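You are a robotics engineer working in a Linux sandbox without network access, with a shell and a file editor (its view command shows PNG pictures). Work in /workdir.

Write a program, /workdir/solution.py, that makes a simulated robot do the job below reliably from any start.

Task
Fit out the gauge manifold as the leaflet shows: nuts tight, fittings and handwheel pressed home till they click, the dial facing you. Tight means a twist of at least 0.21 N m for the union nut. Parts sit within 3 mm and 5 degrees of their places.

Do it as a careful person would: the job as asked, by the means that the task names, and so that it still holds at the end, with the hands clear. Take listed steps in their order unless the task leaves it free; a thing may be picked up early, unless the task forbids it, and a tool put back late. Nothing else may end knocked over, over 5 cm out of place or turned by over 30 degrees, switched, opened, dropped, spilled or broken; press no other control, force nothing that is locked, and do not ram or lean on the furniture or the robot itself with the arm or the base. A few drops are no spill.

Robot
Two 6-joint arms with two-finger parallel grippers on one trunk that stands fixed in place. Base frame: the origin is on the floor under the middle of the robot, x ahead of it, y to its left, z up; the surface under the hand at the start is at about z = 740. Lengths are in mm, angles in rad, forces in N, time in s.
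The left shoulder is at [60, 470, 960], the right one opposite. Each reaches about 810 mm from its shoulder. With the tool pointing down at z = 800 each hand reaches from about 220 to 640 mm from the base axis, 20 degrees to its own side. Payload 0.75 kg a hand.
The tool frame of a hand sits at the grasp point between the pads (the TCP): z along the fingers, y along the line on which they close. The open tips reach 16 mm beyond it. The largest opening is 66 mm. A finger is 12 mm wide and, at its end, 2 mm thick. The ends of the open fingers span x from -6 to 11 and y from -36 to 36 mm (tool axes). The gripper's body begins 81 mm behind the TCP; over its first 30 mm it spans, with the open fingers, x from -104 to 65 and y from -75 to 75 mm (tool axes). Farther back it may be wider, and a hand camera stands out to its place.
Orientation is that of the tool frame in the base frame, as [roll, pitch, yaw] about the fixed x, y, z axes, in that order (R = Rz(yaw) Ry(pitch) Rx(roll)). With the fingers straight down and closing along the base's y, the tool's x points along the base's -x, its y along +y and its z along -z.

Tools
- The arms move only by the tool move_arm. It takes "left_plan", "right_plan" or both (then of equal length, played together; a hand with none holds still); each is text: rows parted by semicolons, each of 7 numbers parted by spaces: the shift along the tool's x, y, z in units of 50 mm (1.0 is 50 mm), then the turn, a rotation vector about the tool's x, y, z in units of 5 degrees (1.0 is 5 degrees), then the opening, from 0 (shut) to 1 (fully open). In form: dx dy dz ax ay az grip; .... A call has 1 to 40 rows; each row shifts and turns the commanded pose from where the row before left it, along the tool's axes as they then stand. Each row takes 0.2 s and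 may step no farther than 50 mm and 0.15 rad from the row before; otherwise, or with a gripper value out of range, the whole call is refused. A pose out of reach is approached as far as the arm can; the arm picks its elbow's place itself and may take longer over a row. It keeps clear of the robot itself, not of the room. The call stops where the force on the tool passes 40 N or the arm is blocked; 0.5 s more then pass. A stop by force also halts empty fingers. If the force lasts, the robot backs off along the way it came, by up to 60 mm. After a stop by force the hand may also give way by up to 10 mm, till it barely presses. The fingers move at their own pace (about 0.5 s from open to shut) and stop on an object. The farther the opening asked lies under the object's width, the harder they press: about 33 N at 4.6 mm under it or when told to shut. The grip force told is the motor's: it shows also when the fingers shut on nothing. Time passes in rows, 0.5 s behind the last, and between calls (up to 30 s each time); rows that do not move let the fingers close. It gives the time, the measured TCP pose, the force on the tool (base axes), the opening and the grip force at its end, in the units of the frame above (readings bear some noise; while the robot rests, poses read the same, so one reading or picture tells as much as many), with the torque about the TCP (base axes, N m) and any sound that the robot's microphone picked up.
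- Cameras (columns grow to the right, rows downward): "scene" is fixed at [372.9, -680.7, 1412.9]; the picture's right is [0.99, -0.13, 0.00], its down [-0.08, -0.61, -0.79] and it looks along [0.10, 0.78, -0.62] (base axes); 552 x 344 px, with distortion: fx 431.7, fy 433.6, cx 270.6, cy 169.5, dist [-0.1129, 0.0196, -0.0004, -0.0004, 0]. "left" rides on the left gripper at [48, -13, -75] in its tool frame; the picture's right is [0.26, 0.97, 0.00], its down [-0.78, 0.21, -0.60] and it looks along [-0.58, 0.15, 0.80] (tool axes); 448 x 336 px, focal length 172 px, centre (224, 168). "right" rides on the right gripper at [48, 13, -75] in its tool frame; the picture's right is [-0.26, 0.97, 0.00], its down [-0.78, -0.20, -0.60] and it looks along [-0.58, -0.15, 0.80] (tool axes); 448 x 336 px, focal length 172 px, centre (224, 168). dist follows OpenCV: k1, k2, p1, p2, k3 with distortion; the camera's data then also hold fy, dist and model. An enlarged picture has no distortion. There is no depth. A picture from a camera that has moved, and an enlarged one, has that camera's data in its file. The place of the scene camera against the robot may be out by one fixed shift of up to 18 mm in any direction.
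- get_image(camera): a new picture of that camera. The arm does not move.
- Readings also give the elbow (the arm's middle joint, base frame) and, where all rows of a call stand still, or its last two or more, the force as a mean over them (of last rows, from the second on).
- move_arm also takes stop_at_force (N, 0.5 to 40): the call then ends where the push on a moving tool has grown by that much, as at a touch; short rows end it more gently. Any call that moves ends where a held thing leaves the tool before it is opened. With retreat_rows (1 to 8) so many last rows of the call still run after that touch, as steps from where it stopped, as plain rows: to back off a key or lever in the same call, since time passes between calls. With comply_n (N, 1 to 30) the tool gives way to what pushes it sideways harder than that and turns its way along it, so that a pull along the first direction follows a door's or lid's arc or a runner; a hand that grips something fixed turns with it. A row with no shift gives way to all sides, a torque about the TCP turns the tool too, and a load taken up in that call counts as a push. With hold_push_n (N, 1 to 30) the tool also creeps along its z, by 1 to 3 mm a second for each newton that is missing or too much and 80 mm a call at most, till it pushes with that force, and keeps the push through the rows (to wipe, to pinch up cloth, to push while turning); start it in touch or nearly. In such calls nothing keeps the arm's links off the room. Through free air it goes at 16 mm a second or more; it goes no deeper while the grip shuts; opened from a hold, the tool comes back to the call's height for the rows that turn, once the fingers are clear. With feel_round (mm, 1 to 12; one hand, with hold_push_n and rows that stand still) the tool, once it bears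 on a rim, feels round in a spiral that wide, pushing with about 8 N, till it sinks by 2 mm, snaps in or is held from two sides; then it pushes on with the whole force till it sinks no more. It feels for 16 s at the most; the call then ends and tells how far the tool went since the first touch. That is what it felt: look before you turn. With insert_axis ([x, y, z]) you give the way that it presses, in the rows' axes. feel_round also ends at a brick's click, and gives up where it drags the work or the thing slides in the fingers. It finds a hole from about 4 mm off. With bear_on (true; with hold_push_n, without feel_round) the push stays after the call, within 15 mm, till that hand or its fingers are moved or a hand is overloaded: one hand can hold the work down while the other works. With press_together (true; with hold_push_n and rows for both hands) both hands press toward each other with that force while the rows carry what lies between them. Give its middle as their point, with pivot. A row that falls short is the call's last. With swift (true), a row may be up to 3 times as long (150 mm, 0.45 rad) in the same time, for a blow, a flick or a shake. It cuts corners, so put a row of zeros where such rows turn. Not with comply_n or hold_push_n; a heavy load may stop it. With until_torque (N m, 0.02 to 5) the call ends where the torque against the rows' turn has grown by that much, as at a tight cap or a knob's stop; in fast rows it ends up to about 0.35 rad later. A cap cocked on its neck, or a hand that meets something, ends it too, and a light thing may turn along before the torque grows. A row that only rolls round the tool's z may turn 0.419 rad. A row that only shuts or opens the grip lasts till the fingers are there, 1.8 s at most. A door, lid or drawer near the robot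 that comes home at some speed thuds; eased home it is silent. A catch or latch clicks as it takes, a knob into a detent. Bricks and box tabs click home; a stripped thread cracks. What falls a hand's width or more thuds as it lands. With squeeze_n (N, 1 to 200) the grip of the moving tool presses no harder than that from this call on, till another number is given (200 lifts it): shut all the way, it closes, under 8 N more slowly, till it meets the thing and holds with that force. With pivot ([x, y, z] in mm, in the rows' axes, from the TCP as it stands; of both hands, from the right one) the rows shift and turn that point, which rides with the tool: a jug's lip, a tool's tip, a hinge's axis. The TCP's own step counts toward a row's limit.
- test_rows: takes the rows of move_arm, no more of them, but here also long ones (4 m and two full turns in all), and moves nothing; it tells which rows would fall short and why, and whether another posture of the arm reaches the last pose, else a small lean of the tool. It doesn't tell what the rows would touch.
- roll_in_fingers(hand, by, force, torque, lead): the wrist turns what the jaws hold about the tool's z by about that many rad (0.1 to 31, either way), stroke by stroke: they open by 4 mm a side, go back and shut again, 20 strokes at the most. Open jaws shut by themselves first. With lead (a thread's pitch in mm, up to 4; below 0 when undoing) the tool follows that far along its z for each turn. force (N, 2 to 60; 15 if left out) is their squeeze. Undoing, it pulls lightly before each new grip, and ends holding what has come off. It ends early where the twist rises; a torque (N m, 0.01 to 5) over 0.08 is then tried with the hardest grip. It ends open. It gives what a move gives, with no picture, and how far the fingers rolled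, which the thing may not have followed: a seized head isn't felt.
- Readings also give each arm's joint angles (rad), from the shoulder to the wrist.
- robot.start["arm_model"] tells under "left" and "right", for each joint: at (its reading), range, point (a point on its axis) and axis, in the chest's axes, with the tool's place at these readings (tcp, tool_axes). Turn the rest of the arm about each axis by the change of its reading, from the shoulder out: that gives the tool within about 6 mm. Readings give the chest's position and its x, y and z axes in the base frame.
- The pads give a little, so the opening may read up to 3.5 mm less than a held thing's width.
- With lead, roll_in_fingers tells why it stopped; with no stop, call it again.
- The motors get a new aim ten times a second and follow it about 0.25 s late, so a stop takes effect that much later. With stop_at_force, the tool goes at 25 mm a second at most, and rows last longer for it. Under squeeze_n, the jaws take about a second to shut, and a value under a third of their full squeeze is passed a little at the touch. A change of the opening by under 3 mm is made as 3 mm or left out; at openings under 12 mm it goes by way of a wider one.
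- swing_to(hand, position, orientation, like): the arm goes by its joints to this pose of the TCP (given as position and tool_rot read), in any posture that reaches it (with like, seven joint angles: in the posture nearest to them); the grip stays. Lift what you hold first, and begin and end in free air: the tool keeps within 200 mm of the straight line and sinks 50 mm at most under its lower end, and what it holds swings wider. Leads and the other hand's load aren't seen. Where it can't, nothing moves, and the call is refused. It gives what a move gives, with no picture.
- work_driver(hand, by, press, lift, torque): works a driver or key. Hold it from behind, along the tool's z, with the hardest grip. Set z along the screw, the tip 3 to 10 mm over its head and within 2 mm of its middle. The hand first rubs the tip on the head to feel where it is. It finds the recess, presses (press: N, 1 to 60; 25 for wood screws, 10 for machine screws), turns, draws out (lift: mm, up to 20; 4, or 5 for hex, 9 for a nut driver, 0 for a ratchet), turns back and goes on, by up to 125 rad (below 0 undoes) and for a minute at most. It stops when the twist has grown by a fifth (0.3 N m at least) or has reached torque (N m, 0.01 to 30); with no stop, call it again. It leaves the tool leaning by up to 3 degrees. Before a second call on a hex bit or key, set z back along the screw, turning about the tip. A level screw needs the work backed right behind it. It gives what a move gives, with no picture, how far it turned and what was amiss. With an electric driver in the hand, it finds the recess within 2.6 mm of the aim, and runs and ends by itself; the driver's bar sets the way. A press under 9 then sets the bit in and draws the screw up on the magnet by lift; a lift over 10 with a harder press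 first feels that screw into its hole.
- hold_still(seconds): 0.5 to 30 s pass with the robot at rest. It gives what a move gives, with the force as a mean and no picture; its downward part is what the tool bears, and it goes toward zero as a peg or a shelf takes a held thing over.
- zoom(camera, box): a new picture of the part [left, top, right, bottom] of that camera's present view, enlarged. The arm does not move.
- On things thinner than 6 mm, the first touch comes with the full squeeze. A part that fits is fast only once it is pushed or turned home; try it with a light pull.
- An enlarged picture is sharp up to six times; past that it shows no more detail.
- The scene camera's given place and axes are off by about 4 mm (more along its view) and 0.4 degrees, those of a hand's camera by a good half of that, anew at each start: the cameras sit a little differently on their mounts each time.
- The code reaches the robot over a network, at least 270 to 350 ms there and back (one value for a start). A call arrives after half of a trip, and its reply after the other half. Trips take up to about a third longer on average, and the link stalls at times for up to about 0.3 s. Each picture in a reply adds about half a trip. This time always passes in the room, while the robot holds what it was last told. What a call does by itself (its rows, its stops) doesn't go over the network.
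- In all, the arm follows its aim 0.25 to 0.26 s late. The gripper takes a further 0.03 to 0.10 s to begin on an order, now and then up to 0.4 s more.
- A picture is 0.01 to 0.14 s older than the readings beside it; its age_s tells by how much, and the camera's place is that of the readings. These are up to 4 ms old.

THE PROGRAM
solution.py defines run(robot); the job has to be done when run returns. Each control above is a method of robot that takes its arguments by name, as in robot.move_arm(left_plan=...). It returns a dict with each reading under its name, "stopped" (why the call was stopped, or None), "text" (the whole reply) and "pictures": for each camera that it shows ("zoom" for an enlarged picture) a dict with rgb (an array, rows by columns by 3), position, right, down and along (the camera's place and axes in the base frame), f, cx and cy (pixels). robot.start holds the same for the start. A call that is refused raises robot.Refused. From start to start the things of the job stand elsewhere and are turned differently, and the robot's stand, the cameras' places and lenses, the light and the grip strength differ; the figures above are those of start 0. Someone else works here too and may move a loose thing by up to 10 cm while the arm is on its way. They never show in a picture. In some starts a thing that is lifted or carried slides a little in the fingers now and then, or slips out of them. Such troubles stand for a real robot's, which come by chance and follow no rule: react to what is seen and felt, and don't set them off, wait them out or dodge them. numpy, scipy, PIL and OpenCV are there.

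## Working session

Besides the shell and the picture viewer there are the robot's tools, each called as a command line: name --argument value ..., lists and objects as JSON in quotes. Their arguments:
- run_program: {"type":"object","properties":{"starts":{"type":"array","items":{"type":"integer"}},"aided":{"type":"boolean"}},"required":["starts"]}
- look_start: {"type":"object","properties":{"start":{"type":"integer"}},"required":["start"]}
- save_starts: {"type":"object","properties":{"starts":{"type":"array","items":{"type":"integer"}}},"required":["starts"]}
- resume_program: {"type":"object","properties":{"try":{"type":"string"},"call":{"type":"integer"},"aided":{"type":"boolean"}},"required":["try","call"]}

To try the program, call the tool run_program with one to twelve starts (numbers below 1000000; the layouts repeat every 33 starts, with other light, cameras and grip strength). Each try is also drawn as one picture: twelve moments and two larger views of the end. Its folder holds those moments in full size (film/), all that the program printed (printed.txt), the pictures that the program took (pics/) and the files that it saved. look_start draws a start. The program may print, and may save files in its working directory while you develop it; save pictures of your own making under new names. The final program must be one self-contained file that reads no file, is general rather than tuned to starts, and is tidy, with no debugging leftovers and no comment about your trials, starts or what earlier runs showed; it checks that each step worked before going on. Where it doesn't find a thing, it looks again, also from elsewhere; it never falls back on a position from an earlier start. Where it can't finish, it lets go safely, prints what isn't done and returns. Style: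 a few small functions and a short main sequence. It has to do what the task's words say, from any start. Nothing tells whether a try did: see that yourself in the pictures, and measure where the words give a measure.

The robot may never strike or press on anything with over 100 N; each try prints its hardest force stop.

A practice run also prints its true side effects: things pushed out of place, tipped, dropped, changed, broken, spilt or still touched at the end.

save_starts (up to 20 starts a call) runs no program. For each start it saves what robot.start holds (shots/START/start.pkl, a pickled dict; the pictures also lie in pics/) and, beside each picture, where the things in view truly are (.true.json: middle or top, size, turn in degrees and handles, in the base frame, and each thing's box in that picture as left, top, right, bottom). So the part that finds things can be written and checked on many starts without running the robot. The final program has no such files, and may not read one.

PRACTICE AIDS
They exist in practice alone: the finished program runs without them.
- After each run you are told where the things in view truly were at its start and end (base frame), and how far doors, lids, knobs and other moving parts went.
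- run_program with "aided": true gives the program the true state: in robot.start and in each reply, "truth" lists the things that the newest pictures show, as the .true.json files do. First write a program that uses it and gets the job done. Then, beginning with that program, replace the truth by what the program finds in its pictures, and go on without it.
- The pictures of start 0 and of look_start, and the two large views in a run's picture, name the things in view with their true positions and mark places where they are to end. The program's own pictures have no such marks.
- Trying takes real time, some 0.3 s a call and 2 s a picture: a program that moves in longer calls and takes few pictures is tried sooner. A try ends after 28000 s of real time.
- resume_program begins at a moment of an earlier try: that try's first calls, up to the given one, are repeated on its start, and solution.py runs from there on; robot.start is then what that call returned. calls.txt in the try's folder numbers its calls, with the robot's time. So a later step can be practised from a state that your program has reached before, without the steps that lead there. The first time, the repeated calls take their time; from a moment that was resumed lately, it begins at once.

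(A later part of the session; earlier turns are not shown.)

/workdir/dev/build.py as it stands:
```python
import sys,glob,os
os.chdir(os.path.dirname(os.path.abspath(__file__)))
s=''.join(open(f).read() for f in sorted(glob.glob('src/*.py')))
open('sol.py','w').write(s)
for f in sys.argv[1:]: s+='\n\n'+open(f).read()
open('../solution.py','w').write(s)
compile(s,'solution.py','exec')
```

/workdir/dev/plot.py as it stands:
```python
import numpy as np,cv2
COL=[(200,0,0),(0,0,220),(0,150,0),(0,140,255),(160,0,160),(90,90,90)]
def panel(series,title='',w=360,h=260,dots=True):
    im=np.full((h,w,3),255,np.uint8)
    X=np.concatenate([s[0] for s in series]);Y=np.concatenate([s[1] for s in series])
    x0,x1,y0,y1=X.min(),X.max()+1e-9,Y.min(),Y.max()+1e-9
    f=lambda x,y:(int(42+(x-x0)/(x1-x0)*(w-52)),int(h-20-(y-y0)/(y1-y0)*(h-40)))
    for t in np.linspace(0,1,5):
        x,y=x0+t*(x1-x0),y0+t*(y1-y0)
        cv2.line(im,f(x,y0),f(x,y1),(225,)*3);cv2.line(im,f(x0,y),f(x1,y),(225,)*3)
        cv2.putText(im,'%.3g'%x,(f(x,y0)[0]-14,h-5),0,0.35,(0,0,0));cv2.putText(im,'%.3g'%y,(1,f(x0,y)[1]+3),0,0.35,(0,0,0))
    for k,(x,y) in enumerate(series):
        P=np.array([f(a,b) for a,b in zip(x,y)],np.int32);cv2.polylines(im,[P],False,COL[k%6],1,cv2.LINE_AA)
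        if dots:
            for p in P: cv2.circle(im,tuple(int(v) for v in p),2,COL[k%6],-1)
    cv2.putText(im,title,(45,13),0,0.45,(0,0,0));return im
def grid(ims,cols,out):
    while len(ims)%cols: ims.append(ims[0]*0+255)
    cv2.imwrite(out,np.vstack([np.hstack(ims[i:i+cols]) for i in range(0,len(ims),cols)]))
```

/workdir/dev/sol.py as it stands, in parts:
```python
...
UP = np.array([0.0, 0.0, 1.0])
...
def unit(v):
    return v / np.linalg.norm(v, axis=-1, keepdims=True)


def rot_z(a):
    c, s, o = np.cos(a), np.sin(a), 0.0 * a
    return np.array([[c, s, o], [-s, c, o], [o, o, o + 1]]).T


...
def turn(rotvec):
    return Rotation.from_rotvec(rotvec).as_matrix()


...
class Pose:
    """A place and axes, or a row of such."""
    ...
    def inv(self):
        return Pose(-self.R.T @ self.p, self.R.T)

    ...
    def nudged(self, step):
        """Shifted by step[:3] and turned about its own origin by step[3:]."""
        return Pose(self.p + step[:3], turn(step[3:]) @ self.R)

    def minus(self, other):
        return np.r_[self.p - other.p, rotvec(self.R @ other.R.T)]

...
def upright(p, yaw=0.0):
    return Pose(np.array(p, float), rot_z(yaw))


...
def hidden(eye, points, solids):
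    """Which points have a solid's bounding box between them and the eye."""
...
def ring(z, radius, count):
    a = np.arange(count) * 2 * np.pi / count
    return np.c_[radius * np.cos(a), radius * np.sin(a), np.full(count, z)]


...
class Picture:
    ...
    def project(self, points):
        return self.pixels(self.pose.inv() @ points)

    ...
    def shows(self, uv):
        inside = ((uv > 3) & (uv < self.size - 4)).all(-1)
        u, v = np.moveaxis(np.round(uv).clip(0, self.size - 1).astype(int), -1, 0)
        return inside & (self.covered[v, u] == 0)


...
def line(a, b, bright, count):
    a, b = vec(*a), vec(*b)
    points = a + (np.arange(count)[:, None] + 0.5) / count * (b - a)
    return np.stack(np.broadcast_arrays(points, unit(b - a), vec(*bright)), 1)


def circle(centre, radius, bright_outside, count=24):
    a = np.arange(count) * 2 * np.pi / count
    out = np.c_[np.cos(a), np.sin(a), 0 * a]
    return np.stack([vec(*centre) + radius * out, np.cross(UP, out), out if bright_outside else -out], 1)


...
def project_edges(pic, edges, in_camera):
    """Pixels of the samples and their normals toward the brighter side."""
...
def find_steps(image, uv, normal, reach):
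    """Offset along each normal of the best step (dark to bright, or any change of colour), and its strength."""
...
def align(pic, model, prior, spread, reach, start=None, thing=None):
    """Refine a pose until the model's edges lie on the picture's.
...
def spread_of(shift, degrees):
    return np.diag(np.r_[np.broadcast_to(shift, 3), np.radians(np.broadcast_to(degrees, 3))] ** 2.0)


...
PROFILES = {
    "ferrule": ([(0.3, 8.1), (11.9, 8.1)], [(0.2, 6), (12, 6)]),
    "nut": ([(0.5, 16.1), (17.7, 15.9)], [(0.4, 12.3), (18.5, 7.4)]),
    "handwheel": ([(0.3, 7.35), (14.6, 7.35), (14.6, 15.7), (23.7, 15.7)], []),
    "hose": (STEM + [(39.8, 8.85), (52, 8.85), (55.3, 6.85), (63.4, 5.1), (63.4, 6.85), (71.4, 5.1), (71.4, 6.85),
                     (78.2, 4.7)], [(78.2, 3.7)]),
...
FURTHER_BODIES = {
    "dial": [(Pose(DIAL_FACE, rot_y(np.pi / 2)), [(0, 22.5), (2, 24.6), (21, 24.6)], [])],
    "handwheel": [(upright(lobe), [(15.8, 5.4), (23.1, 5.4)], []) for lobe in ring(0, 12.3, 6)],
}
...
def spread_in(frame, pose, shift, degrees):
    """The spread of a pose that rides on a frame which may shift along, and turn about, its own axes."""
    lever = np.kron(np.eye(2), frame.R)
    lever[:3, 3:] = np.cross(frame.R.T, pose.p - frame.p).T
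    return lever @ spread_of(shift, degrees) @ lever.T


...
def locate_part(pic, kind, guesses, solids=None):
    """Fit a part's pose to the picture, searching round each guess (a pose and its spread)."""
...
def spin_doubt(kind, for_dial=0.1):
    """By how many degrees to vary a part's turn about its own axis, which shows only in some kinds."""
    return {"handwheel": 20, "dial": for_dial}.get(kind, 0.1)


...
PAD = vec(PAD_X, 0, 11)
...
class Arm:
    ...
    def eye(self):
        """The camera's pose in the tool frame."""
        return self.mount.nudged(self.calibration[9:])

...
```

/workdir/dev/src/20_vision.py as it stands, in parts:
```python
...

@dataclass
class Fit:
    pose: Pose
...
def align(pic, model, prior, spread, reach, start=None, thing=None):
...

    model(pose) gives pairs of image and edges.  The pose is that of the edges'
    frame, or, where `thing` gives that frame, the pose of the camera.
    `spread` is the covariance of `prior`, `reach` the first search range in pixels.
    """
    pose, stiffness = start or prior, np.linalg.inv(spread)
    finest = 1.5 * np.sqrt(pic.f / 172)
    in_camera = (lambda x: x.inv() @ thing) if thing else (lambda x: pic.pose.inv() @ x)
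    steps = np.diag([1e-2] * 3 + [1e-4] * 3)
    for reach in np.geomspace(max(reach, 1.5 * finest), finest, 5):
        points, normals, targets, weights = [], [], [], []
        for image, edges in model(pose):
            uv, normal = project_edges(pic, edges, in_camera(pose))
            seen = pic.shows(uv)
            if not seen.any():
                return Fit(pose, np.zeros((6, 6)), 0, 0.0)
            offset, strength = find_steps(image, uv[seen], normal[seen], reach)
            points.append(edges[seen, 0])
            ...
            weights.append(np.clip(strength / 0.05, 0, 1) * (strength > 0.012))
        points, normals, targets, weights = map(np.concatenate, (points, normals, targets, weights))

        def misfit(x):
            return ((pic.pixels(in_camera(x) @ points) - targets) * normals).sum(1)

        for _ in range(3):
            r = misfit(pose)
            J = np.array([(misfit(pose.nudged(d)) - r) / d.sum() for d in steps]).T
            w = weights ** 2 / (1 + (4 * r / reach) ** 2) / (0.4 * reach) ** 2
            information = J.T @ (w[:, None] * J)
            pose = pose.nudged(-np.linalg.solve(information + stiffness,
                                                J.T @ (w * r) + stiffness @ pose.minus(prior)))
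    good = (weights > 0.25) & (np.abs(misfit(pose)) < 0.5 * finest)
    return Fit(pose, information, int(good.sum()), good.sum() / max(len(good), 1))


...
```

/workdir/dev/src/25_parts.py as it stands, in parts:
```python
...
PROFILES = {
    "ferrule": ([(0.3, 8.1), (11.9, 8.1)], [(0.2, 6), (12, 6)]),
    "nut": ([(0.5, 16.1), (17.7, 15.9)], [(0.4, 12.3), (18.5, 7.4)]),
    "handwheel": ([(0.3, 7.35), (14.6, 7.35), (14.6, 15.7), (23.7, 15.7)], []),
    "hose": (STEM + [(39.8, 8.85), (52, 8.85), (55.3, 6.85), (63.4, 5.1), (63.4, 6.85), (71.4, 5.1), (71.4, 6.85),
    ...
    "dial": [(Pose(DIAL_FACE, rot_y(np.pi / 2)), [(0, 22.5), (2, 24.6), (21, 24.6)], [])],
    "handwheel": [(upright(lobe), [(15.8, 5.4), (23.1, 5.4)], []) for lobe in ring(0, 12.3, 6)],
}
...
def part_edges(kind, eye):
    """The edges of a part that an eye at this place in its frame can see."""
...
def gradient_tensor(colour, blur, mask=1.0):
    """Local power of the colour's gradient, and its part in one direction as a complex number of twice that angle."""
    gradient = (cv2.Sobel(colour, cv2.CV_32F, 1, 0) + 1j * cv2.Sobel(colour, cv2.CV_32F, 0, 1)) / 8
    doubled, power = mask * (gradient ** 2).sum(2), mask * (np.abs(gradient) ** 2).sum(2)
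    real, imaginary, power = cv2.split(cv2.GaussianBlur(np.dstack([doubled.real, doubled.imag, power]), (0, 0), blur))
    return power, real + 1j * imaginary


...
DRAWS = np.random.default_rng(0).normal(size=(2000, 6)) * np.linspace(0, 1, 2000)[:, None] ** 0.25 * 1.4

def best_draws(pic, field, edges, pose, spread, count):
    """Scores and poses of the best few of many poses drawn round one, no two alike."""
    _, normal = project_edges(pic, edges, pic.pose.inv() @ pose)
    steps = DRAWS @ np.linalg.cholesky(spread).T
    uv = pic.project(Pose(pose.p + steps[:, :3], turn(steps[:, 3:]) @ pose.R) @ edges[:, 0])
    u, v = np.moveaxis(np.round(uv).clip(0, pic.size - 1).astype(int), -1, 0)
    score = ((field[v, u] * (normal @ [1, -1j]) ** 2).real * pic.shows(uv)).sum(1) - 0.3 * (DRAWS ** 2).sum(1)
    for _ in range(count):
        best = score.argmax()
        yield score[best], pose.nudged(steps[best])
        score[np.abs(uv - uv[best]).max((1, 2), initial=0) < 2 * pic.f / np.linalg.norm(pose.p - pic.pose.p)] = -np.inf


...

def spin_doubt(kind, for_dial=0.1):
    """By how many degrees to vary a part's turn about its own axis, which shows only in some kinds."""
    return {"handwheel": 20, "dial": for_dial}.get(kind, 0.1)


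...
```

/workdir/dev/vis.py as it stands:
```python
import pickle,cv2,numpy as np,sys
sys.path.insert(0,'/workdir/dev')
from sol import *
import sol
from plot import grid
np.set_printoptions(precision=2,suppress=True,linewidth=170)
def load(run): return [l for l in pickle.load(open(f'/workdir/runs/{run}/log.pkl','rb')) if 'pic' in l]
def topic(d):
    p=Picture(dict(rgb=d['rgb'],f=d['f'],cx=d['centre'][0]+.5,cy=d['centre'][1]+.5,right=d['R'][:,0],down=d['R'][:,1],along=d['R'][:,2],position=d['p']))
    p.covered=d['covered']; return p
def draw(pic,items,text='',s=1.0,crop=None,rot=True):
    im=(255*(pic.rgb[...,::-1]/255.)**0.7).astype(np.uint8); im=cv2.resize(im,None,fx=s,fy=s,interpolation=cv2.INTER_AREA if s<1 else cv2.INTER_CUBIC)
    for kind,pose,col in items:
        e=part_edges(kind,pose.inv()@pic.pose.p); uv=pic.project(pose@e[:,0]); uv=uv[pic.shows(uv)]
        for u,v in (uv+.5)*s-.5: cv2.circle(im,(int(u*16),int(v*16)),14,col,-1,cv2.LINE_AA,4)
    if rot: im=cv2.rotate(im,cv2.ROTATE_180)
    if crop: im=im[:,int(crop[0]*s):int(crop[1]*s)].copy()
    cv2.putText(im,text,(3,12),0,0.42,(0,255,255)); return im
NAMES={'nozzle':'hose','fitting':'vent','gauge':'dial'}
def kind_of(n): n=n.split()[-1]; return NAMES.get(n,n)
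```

View /tmp/a.png

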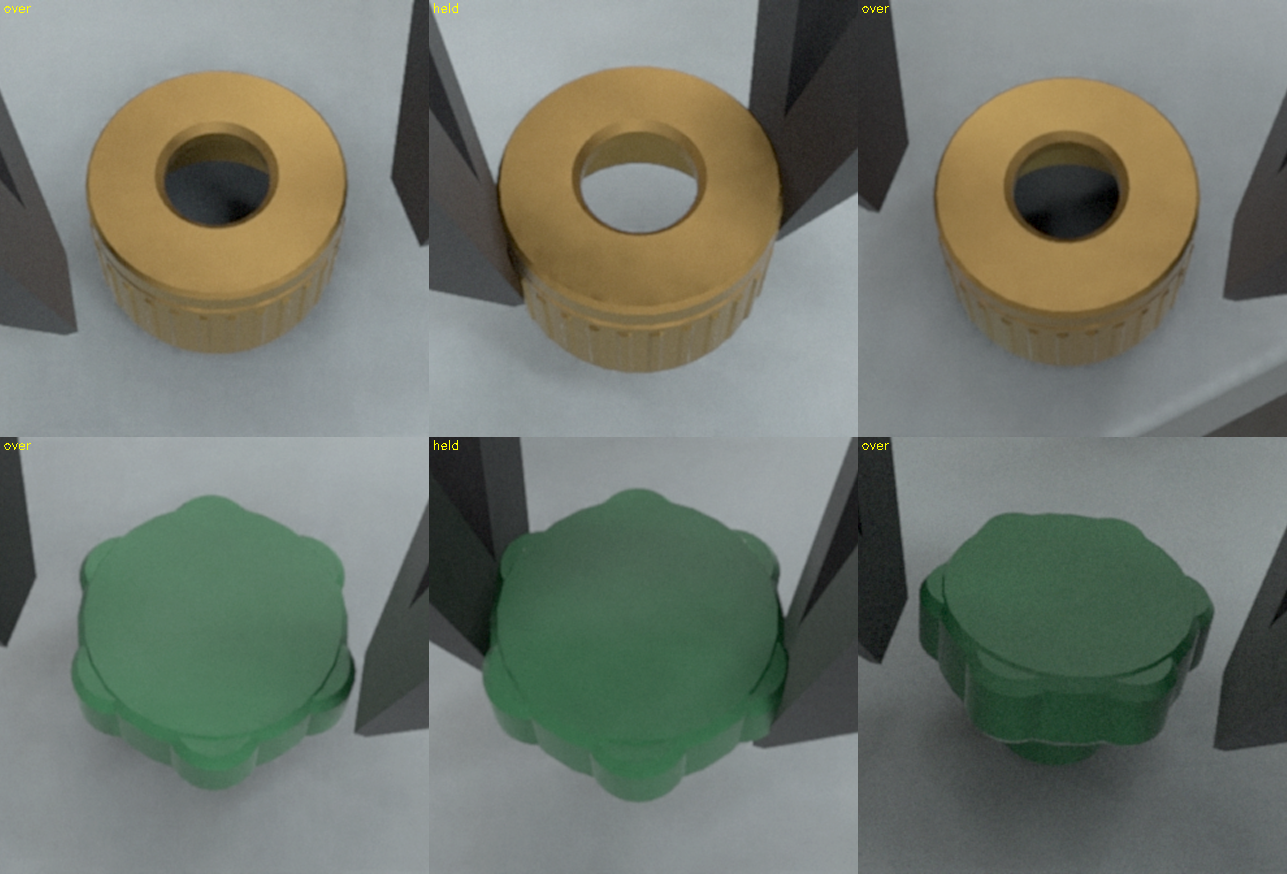

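```bash
cd /workdir/dev; cat > bun3.py <<'E'
from vis import *
from types import SimpleNamespace as NS
def setp(kind,x):
    p=NS(**x)
    if kind=='ferrule': PROFILES[kind]=([(0,p.rt),(p.z0,p.r),(p.z1,p.r),(12,p.rt)],[(0,p.ri),(12,p.ri)])
    if kind=='nut': PROFILES[kind]=([(p.z0,p.r0),(p.z1,p.r),(18.5,p.rt)],[(0.4,12.3),(18.5,p.ro)])
    if kind=='handwheel':
        PROFILES[kind]=([(0.3,p.rh),(p.z0,p.rh),(p.z0,p.r),(p.z1,p.r),(24,p.rt)],[]); FURTHER_BODIES[kind]=[(upright(l),[(p.l0,p.rl),(p.l1,p.rl)],[]) for l in ring(0,p.c,6)]
X0=dict(ferrule=dict(r=8,rt=7,z0=1,z1=11,ri=6.1),nut=dict(z0=.6,r0=15.9,z1=17.6,r=15.9,rt=15.3,ro=7.4),handwheel=dict(rh=7.4,z0=14.6,r=15.9,z1=23,rt=15.1,c=12.3,rl=5.4,l0=15.8,l1=22.8))
def raw(kind,eye):
    out=[]
    for frame,profile,rings in [(upright([0,0,0]),*PROFILES[kind])]+FURTHER_BODIES.get(kind,[]):
        e=[circle((0,0,z),r,True,40) for z,r in profile+rings]; ey=frame.inv()@eye
        for (z0,r0),(z1,r1) in zip(profile,profile[1:]):
            if z1-z0>4:
                lv=np.clip((r0+(r1-r0)*(ey[2]-z0)/(z1-z0))/np.hypot(*ey[:2]),-1,1)
                for s in(-1,1): o=rot_z(np.arctan2(ey[1],ey[0])+s*np.arccos(lv))[:,0]; e.append(line(r0*o+z0*UP,r1*o+z1*UP,o,5))
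        e=np.concatenate(e); e[:,0]+=frame.p; out.append(e)
    return np.concatenate(out)
def vis_mask(kind,e,eye):
    rays=e[:,:1]+np.r_[0.1,0.7,np.arange(2,80,2)][:,None]*unit(eye-e[:,:1]); ok=np.ones(len(e),bool)
    for frame,profile,_ in [(upright([0,0,0]),*PROFILES[kind])]+FURTHER_BODIES.get(kind,[]):
        l=frame.inv()@rays; ok&=~(np.hypot(l[...,0],l[...,1])<np.interp(l[...,2],*np.transpose(profile),0,0)-.1).any(1)
    return ok
def data_for(kind):
    D=[]
    for run in('028_start8','028_start12','028_start9','028_start2'):
        try: L=load(run)
        except Exception: continue
        for l in L:
            if l.get('kind')!=kind or l['tag'] not in('over','held','hover'): continue
            pic=topic(l['pic']); tool=Pose(*l['tool']); sd=spin_doubt(kind)
            if 'grasp' in l: pr=tool@Pose(*l['grasp']); sp=spread_in(tool@upright(PAD),pr,[1.5,.5,1],[1,2,1])+spread_of(0,[0,0,sd])
            else: pr=upright([*l['at'][:2],0]); sp=spread_of([2,2,.6],[.3,.3,sd])
            f=locate_part(pic,kind,[(pr,sp)])
            if f.share>.55: D.append([pic,pr,sp,f.pose,l['tag']])
    return D
def solve(kind,D,x):
    keys=list(x); n=len(keys); x0=np.array(list(x.values()))
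    for reach in(4,3,3,2.5,2.5,2,2):
        H=np.eye(n)/.5**2; g=H@(x0-np.array(list(x.values()))); blocks=[]
        for d in D:
            pic,pr,sp,pose,_=d; setp(kind,x); eye=pose.inv()@pic.pose.p; e=raw(kind,eye); uv,nm=project_edges(pic,e,pic.pose.inv()@pose); ok=vis_mask(kind,e,eye)&pic.shows(uv)
            off,st=find_steps(pic.colour,uv[ok],nm[ok],reach); w=np.clip(st/.05,0,1)**2*(st>.012)/(1+(off/1.2)**2)/1.5**2
            f=lambda ee,P:((pic.project(P@ee[ok,0])-uv[ok])*nm[ok]).sum(1)
            Jp=np.array([f(e,pose.nudged(s))/s.sum() for s in np.diag([1e-2]*3+[1e-4]*3)]).T; Jx=[]
            for k in keys: setp(kind,dict(x,**{k:x[k]+.01})); Jx.append(f(raw(kind,eye),pose)/.01)
            Jx=np.array(Jx).T; S=np.linalg.inv(sp); A=Jp.T@(w[:,None]*Jp)+S; B=Jp.T@(w[:,None]*Jx); b=Jp.T@(w*off)-S@pose.minus(pr)
            H+=Jx.T@(w[:,None]*Jx)-B.T@np.linalg.solve(A,B); g+=Jx.T@(w*off)-B.T@np.linalg.solve(A,b); blocks.append((A,B,b))
        dx=np.linalg.solve(H,g); x={k:x[k]+v for k,v in zip(keys,dx)}
        for d,(A,B,b) in zip(D,blocks): d[3]=d[3].nudged(np.linalg.solve(A,b-B@dx))
    print(kind,len(D),{k:'%.2f±%.2f'%(x[k],s) for k,s in zip(keys,np.sqrt(np.diag(np.linalg.inv(H))))}); setp(kind,x)
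    for pic,pr,sp,_,tag in D:
        f=locate_part(pic,kind,[(pr,sp+spread_of(2,2))]); print('   ',tag,f.found,'%.2f'%f.share,'along ray %.1f'%(unit(pr.p-pic.pose.p)@(f.pose.p-pr.p)),f.pose.p-pr.p,np.degrees(f.pose.minus(pr)[3:5]))
if __name__=='__main__':
    for kind in sys.argv[1:]: setp(kind,X0[kind]); solve(kind,data_for(kind),X0[kind])
E
python3 bun3.py ferrule nut handwheel
```

```text
ferrule 9 {'r': '7.99±0.03', 'rt': '7.02±0.03', 'z0': '0.84±0.06', 'z1': '10.93±0.04', 'ri': '6.10±0.03'}
    over 74 0.76 along ray -1.5 [-0.59 -1.47  0.55] [ 0.5  -0.22]
    held 38 0.51 along ray 3.0 [ 1.08  1.15 -2.7 ] [-2.79  1.44]
    hover 48 0.64 along ray 4.4 [ 2.17  1.55 -3.52] [-3.21  1.06]
    over 72 0.69 along ray 1.6 [ 0.05 -0.31 -1.65] [-0.71  0.08]
    held 55 0.71 along ray 1.0 [ 0.53  0.56 -1.07] [ 0.21 -0.03]
    hover 53 0.56 along ray -0.4 [-5.29  2.54 -2.16] [-0.98 -2.55]
    over 79 0.75 along ray -1.9 [ 0.16  2.64 -0.95] [ 5.37 -1.2 ]
    held 76 0.87 along ray 1.4 [-0.47 -0.85 -1.64] [ 4.81 -0.84]
    hover 74 0.85 along ray 1.7 [ 1.02  0.6  -1.79] [-2.87  3.98]
nut 14 {'z0': '1.20±0.14', 'r0': '16.23±0.05', 'z1': '17.67±0.04', 'r': '15.96±0.04', 'rt': '15.48±0.04', 'ro': '7.49±0.02'}
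    over 139 0.94 along ray 0.9 [ 1.54 -0.28 -0.45] [0.09 0.14]
    held 93 0.88 along ray 1.0 [ 0.72  0.22 -0.71] [-0.27  0.03]
    over 138 0.93 along ray -0.1 [-0.19  0.45 -0.1 ] [0.16 0.04]
    held 98 0.90 along ray 0.2 [ 0.06  0.68 -0.3 ] [ 0.37 -0.26]
    hover 100 0.92 along ray 0.2 [-0.06  0.66 -0.32] [ 0.33 -0.13]
    over 124 0.89 along ray 0.4 [ 0.52 -0.27 -0.31] [-0.46  0.21]
    held 90 0.93 along ray 0.6 [ 0.32  0.46 -0.43] [0.06 0.4 ]
    over 131 0.89 along ray -0.9 [-0.78 -0.39  0.54] [-0.24  0.19]
    held 90 0.89 along ray -0.7 [-0.45 -0.58  0.45] [-0.24  0.26]
    over 138 0.93 along ray -0.1 [0.35 0.12 0.14] [0.02 0.  ]
    held 93 0.93 along ray 0.1 [ 0.32 -0.19  0.09] [-0.06  0.25]
    hover 92 0.92 along ray -0.0 [ 0.31 -0.08  0.15] [0.04 0.32]
    over 130 0.91 along ray -1.0 [-1.43  1.43  0.64] [-0.12  0.35]
    held 89 0.87 along ray -0.7 [-0.88 -0.26  0.3 ] [-0.82  0.8 ]
handwheel 4 {'rh': '7.59±0.12', 'z0': '14.50±0.13', 'r': '15.78±0.07', 'z1': '22.96±0.08', 'rt': '15.06±0.07', 'c': '12.30±0.10', 'rl': '5.48±0.08', 'l0': '15.52±0.09', 'l1': '22.54±0.06'}
    over 132 0.76 along ray 0.1 [-0.49  0.04 -0.32] [-0.13 -0.55]
    held 96 0.80 along ray 0.8 [-0.22  0.35 -1.  ] [-0.03 -1.01]
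    over 145 0.79 along ray -0.4 [-0.38  1.24 -0.25] [-0.72 -0.85]
    held 83 0.71 along ray -1.1 [-1.19  0.94  0.15] [-1.   -0.74]
```

```bash
cd /workdir/dev; python3 - <<'E'
p='src/25_parts.py'; s=open(p).read()
s=s.replace('([(0.3, 8.1), (11.9, 8.1)], [(0.2, 6), (12, 6)])','([(0, 7), (1, 8), (11, 8), (12, 7)], [(0, 6.1), (12, 6.1)])')
s=s.replace('([(0.5, 16.1), (17.7, 15.9)], [(0.4, 12.3), (18.5, 7.4)])','([(1, 16.2), (17.7, 15.95), (18.5, 15.5)], [(0.4, 12.3), (18.5, 7.5)])')
s=s.replace('([(0.3, 7.35), (14.6, 7.35), (14.6, 15.7), (23.7, 15.7)], [])','([(0.3, 7.6), (14.5, 7.6), (14.5, 15.8), (23, 15.8), (24, 15.05)], [])')
s=s.replace('[(15.8, 5.4), (23.1, 5.4)]','[(15.5, 5.5), (22.5, 5.5)]')
open(p,'w').write(s)
E
python3 build.py; cat > t_fer.py <<'E'
from bun3 import *
D=data_for('ferrule'); ims=[]
for pic,pr,sp,_,tag in D:
    f=locate_part(pic,'ferrule',[(pr,sp+spread_of(2,2))]); ims.append(draw(pic,[('ferrule',f.pose,(0,255,0))],f'{tag} {f.found} {f.share:.2f}',1.8,(135,315))[110:430])
    g=align(pic,lambda p:[(pic.colour,part_edges('ferrule',p.inv()@pic.pose.p))],pr,sp,5); print(tag,f.found,'%.2f'%f.share,'| from prior',g.found,'%.2f'%g.share,g.pose.p-pr.p)
grid(ims,4,'/tmp/a.png')
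E
python3 t_fer.py
```

```text
over 60 0.57 | from prior 79 0.77 [-0.73 -1.66  0.63]
held 46 0.59 | from prior 46 0.61 [-0.34 -0.48  0.48]
hover 53 0.67 | from prior 50 0.66 [ 0.01 -0.12  0.02]
over 76 0.71 | from prior 81 0.76 [-0.38  0.15 -0.32]
held 60 0.77 | from prior 40 0.52 [-0.01  0.58 -0.39]
hover 49 0.52 | from prior 57 0.74 [-0.58  0.84  0.18]
over 80 0.75 | from prior 76 0.70 [0.13 2.47 0.19]
held 76 0.84 | from prior 63 0.76 [0.22 1.79 0.05]
hover 77 0.86 | from prior 63 0.73 [-0.86 -0.83 -0.29]
```

View /tmp/a.png

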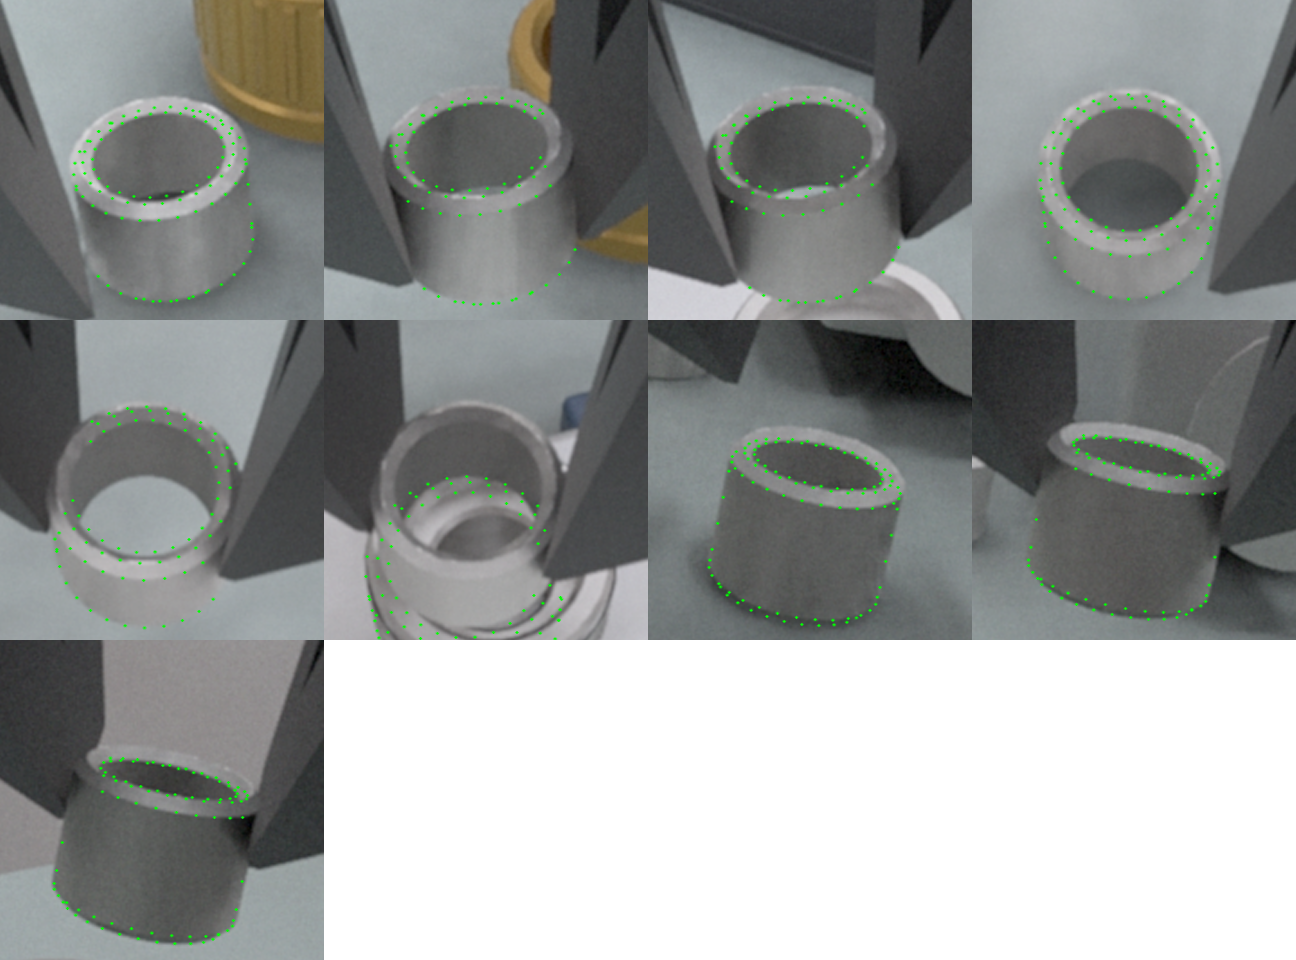

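```bash
cd /workdir/dev; python3 - <<'E'
p='src/25_parts.py'; s=open(p).read()
s=s.replace('([(0, 7), (1, 8), (11, 8), (12, 7)], [(0, 6.1), (12, 6.1)])','([(0, 7), (0.9, 8), (11, 8), (12, 7)], [(0, 6.1), (12, 6.1)])')
old=s[s.index('def best_draws'):s.index('def spin_doubt')]
s=s.replace(old,'''def best_draws(pic, field, edges, pose, guess, within, count):
    """Scores and poses of the best few, no two alike, of many poses that move the edges by about so many mm."""
    prior, stiffness = guess[0], np.linalg.inv(guess[1])
    points, scale = pose @ edges[:, 0], pic.f / np.linalg.norm(pose.p - pic.pose.p)
    centre, normal = project_edges(pic, edges, pic.pose.inv() @ pose)
    J = np.array([((pic.project(pose.nudged(d) @ edges[:, 0]) - centre) * normal).sum(1) / d.sum() for d in PROBES])
    steps = DRAWS @ np.linalg.cholesky(np.linalg.inv(stiffness + J @ J.T / (len(points) + 1) / (within * scale) ** 2)).T
    uv = pic.project(Pose(pose.p + steps[:, :3], turn(steps[:, 3:]) @ pose.R) @ edges[:, 0])
    u, v = np.moveaxis(np.round(uv).clip(0, pic.size - 1).astype(int), -1, 0)
    off = steps + pose.minus(prior)
    score = ((field[v, u] * (normal @ [1, -1j]) ** 2).real * pic.shows(uv)).sum(1) - 0.6 * (off @ stiffness * off).sum(1)
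    for _ in range(count):
        best = score.argmax()
        yield score[best], pose.nudged(steps[best]), guess
        score[np.abs(uv - uv[best]).max((1, 2), initial=0) < min(within, 2) * scale] = -np.inf


def locate_part(pic, kind, guesses, solids=None):
    """Fit a part's pose to the picture, searching ever more finely round each guess (a pose and its spread)."""
    def model(pose):
        edges = part_edges(kind, pose.inv() @ pic.pose.p)
        if solids is not None:
            edges = edges[~hidden(pic.pose.p, pose @ edges[:, 0], solids)]
        return [(pic.colour, edges)]

    scale = pic.f / np.linalg.norm(guesses[0][0].p - pic.pose.p)
    tracks = [(0, guess[0], guess) for guess in guesses]
    for blur, within, branches, kept in ((1.1, np.inf, 4, 10), (0.45, 0.8, 3, 6), (0.2, 0.35, 1, 3)):
        power, directed = gradient_tensor(pic.colour, max(1.0, blur * scale))
        field = directed / (power + 0.012 ** 2 / blur)
        tracks = [draw for _, pose, guess in tracks
                  for draw in best_draws(pic, field, model(pose)[0][1], pose, guess, within, branches)]
        tracks = sorted(tracks, key=lambda track: -track[0])[:kept]
    return max((align(pic, model, *guess, 0.5 * scale, pose) for _, pose, guess in tracks), key=lambda fit: fit.merit)


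''')
s=s.replace("points, scale = pose @ edges[:, 0], pic.f / np.linalg.norm(pose.p - pic.pose.p)","scale = pic.f / np.linalg.norm(pose.p - pic.pose.p)").replace("(len(points) + 1)","(len(edges) + 1)")
open(p,'w').write(s)
p='src/20_vision.py'; s=open(p).read()
s=s.replace("    steps = np.diag([1e-2] * 3 + [1e-4] * 3)\n","").replace("for d in steps]).T","for d in PROBES]).T").replace('''@dataclass
class Fit:''','''PROBES = np.diag([1e-2] * 3 + [1e-4] * 3)


@dataclass
class Fit:''')
open(p,'w').write(s)
E
python3 build.py; cat > t_fer.py <<'E'
from bun3 import *
import time
D=data_for('ferrule'); ims=[]; rng=np.random.default_rng(0)
for pic,pr,sp,_,tag in D:
    t0=time.time(); F=[locate_part(pic,'ferrule',[(pr.nudged(rng.multivariate_normal(np.zeros(6),sp*.3)),sp+spread_of(1,1.5))]) for _ in range(5)]; f=F[0]
    ims.append(draw(pic,[('ferrule',f.pose,(0,255,0))],f'{tag} {f.found} {f.share:.2f}',1.8,(135,315))[110:430])
    print(tag,np.array([f.share for f in F]),'ray',np.array([unit(pr.p-pic.pose.p)@(f.pose.p-pr.p) for f in F]),'tilt',np.array([np.degrees(np.linalg.norm(np.cross(f.pose.R[:,2],pr.R[:,2]))) for f in F]),'%.2fs'%((time.time()-t0)/5))
grid(ims,5,'/tmp/a.png')
E
python3 t_fer.py
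```

```text
over [0.8  0.78 0.79 0.8  0.78] ray [-1.46 -1.37 -1.46 -1.41 -1.4 ] tilt [0.7  0.76 0.68 0.71 0.75] 0.27s
held [0.51 0.49 0.51 0.51 0.5 ] ray [2.02 1.69 2.24 2.17 1.97] tilt [3.26 3.73 3.13 3.02 3.44] 0.28s
over [0.76 0.78 0.72 0.72 0.75] ray [ 0.26  0.47 -0.17  1.19  0.79] tilt [0.65 0.6  0.79 0.53 0.64] 0.28s
held [0.71 0.73 0.71 0.74 0.71] ray [0.17 0.65 0.67 0.77 0.54] tilt [0.73 0.5  0.67 0.26 0.73] 0.29s
hover [0.74 0.76 0.75 0.76 0.78] ray [-1.19  0.24  0.36  0.52  0.03] tilt [3.17 0.78 0.74 0.59 0.81] 0.28s
over [0.69 0.7  0.7  0.7  0.7 ] ray [ 1.99  1.97 -1.78 -1.86 -1.76] tilt [3.81 3.84 0.7  0.66 0.71] 0.28s
held [0.86 0.87 0.71 0.87 0.87] ray [ 1.37  1.15 -1.82  1.2   1.35] tilt [4.68 4.77 0.41 4.75 4.72] 0.29s
hover [0.84 0.84 0.85 0.86 0.91] ray [1.83 1.62 1.75 1.56 1.59] tilt [4.62 4.78 4.67 4.61 4.68] 0.29s
```

```bash
cd /workdir/dev; wc -l src/*.py; ls
```

```text
  275 src/10_geometry.py
  252 src/20_vision.py
  164 src/25_parts.py
  292 src/30_arm.py
  177 src/40_cell.py
  274 src/45_plan.py
  198 src/50_moves.py
   60 src/60_main.py
 1692 total
__pycache__
armfit.py
build.py
bun3.py
bundle.py
bundle2.py
circ.py
e1.py
e10.py
e2.py
e3.py
e4.py
e5.py
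e6.py
e7.py
e8.py
e9.py
fing.py
fit0.py
fit1.py
fric.py
lib0.py
lk.py
mont.py
plot.py
sect.sh
show.py
sol.py
spyread.py
src
src_v1
stiff.py
t_cal.py
t_dry.py
t_fer.py
t_fit.py
t_h3.py
t_hard.py
t_hard2.py
t_loc.py
t_loose.py
t_plan.py
t_rng.py
t_seed.py
t_x.py
unwarp.py
vis.py
xh.py
xm.py
xs.py
xt.py
```

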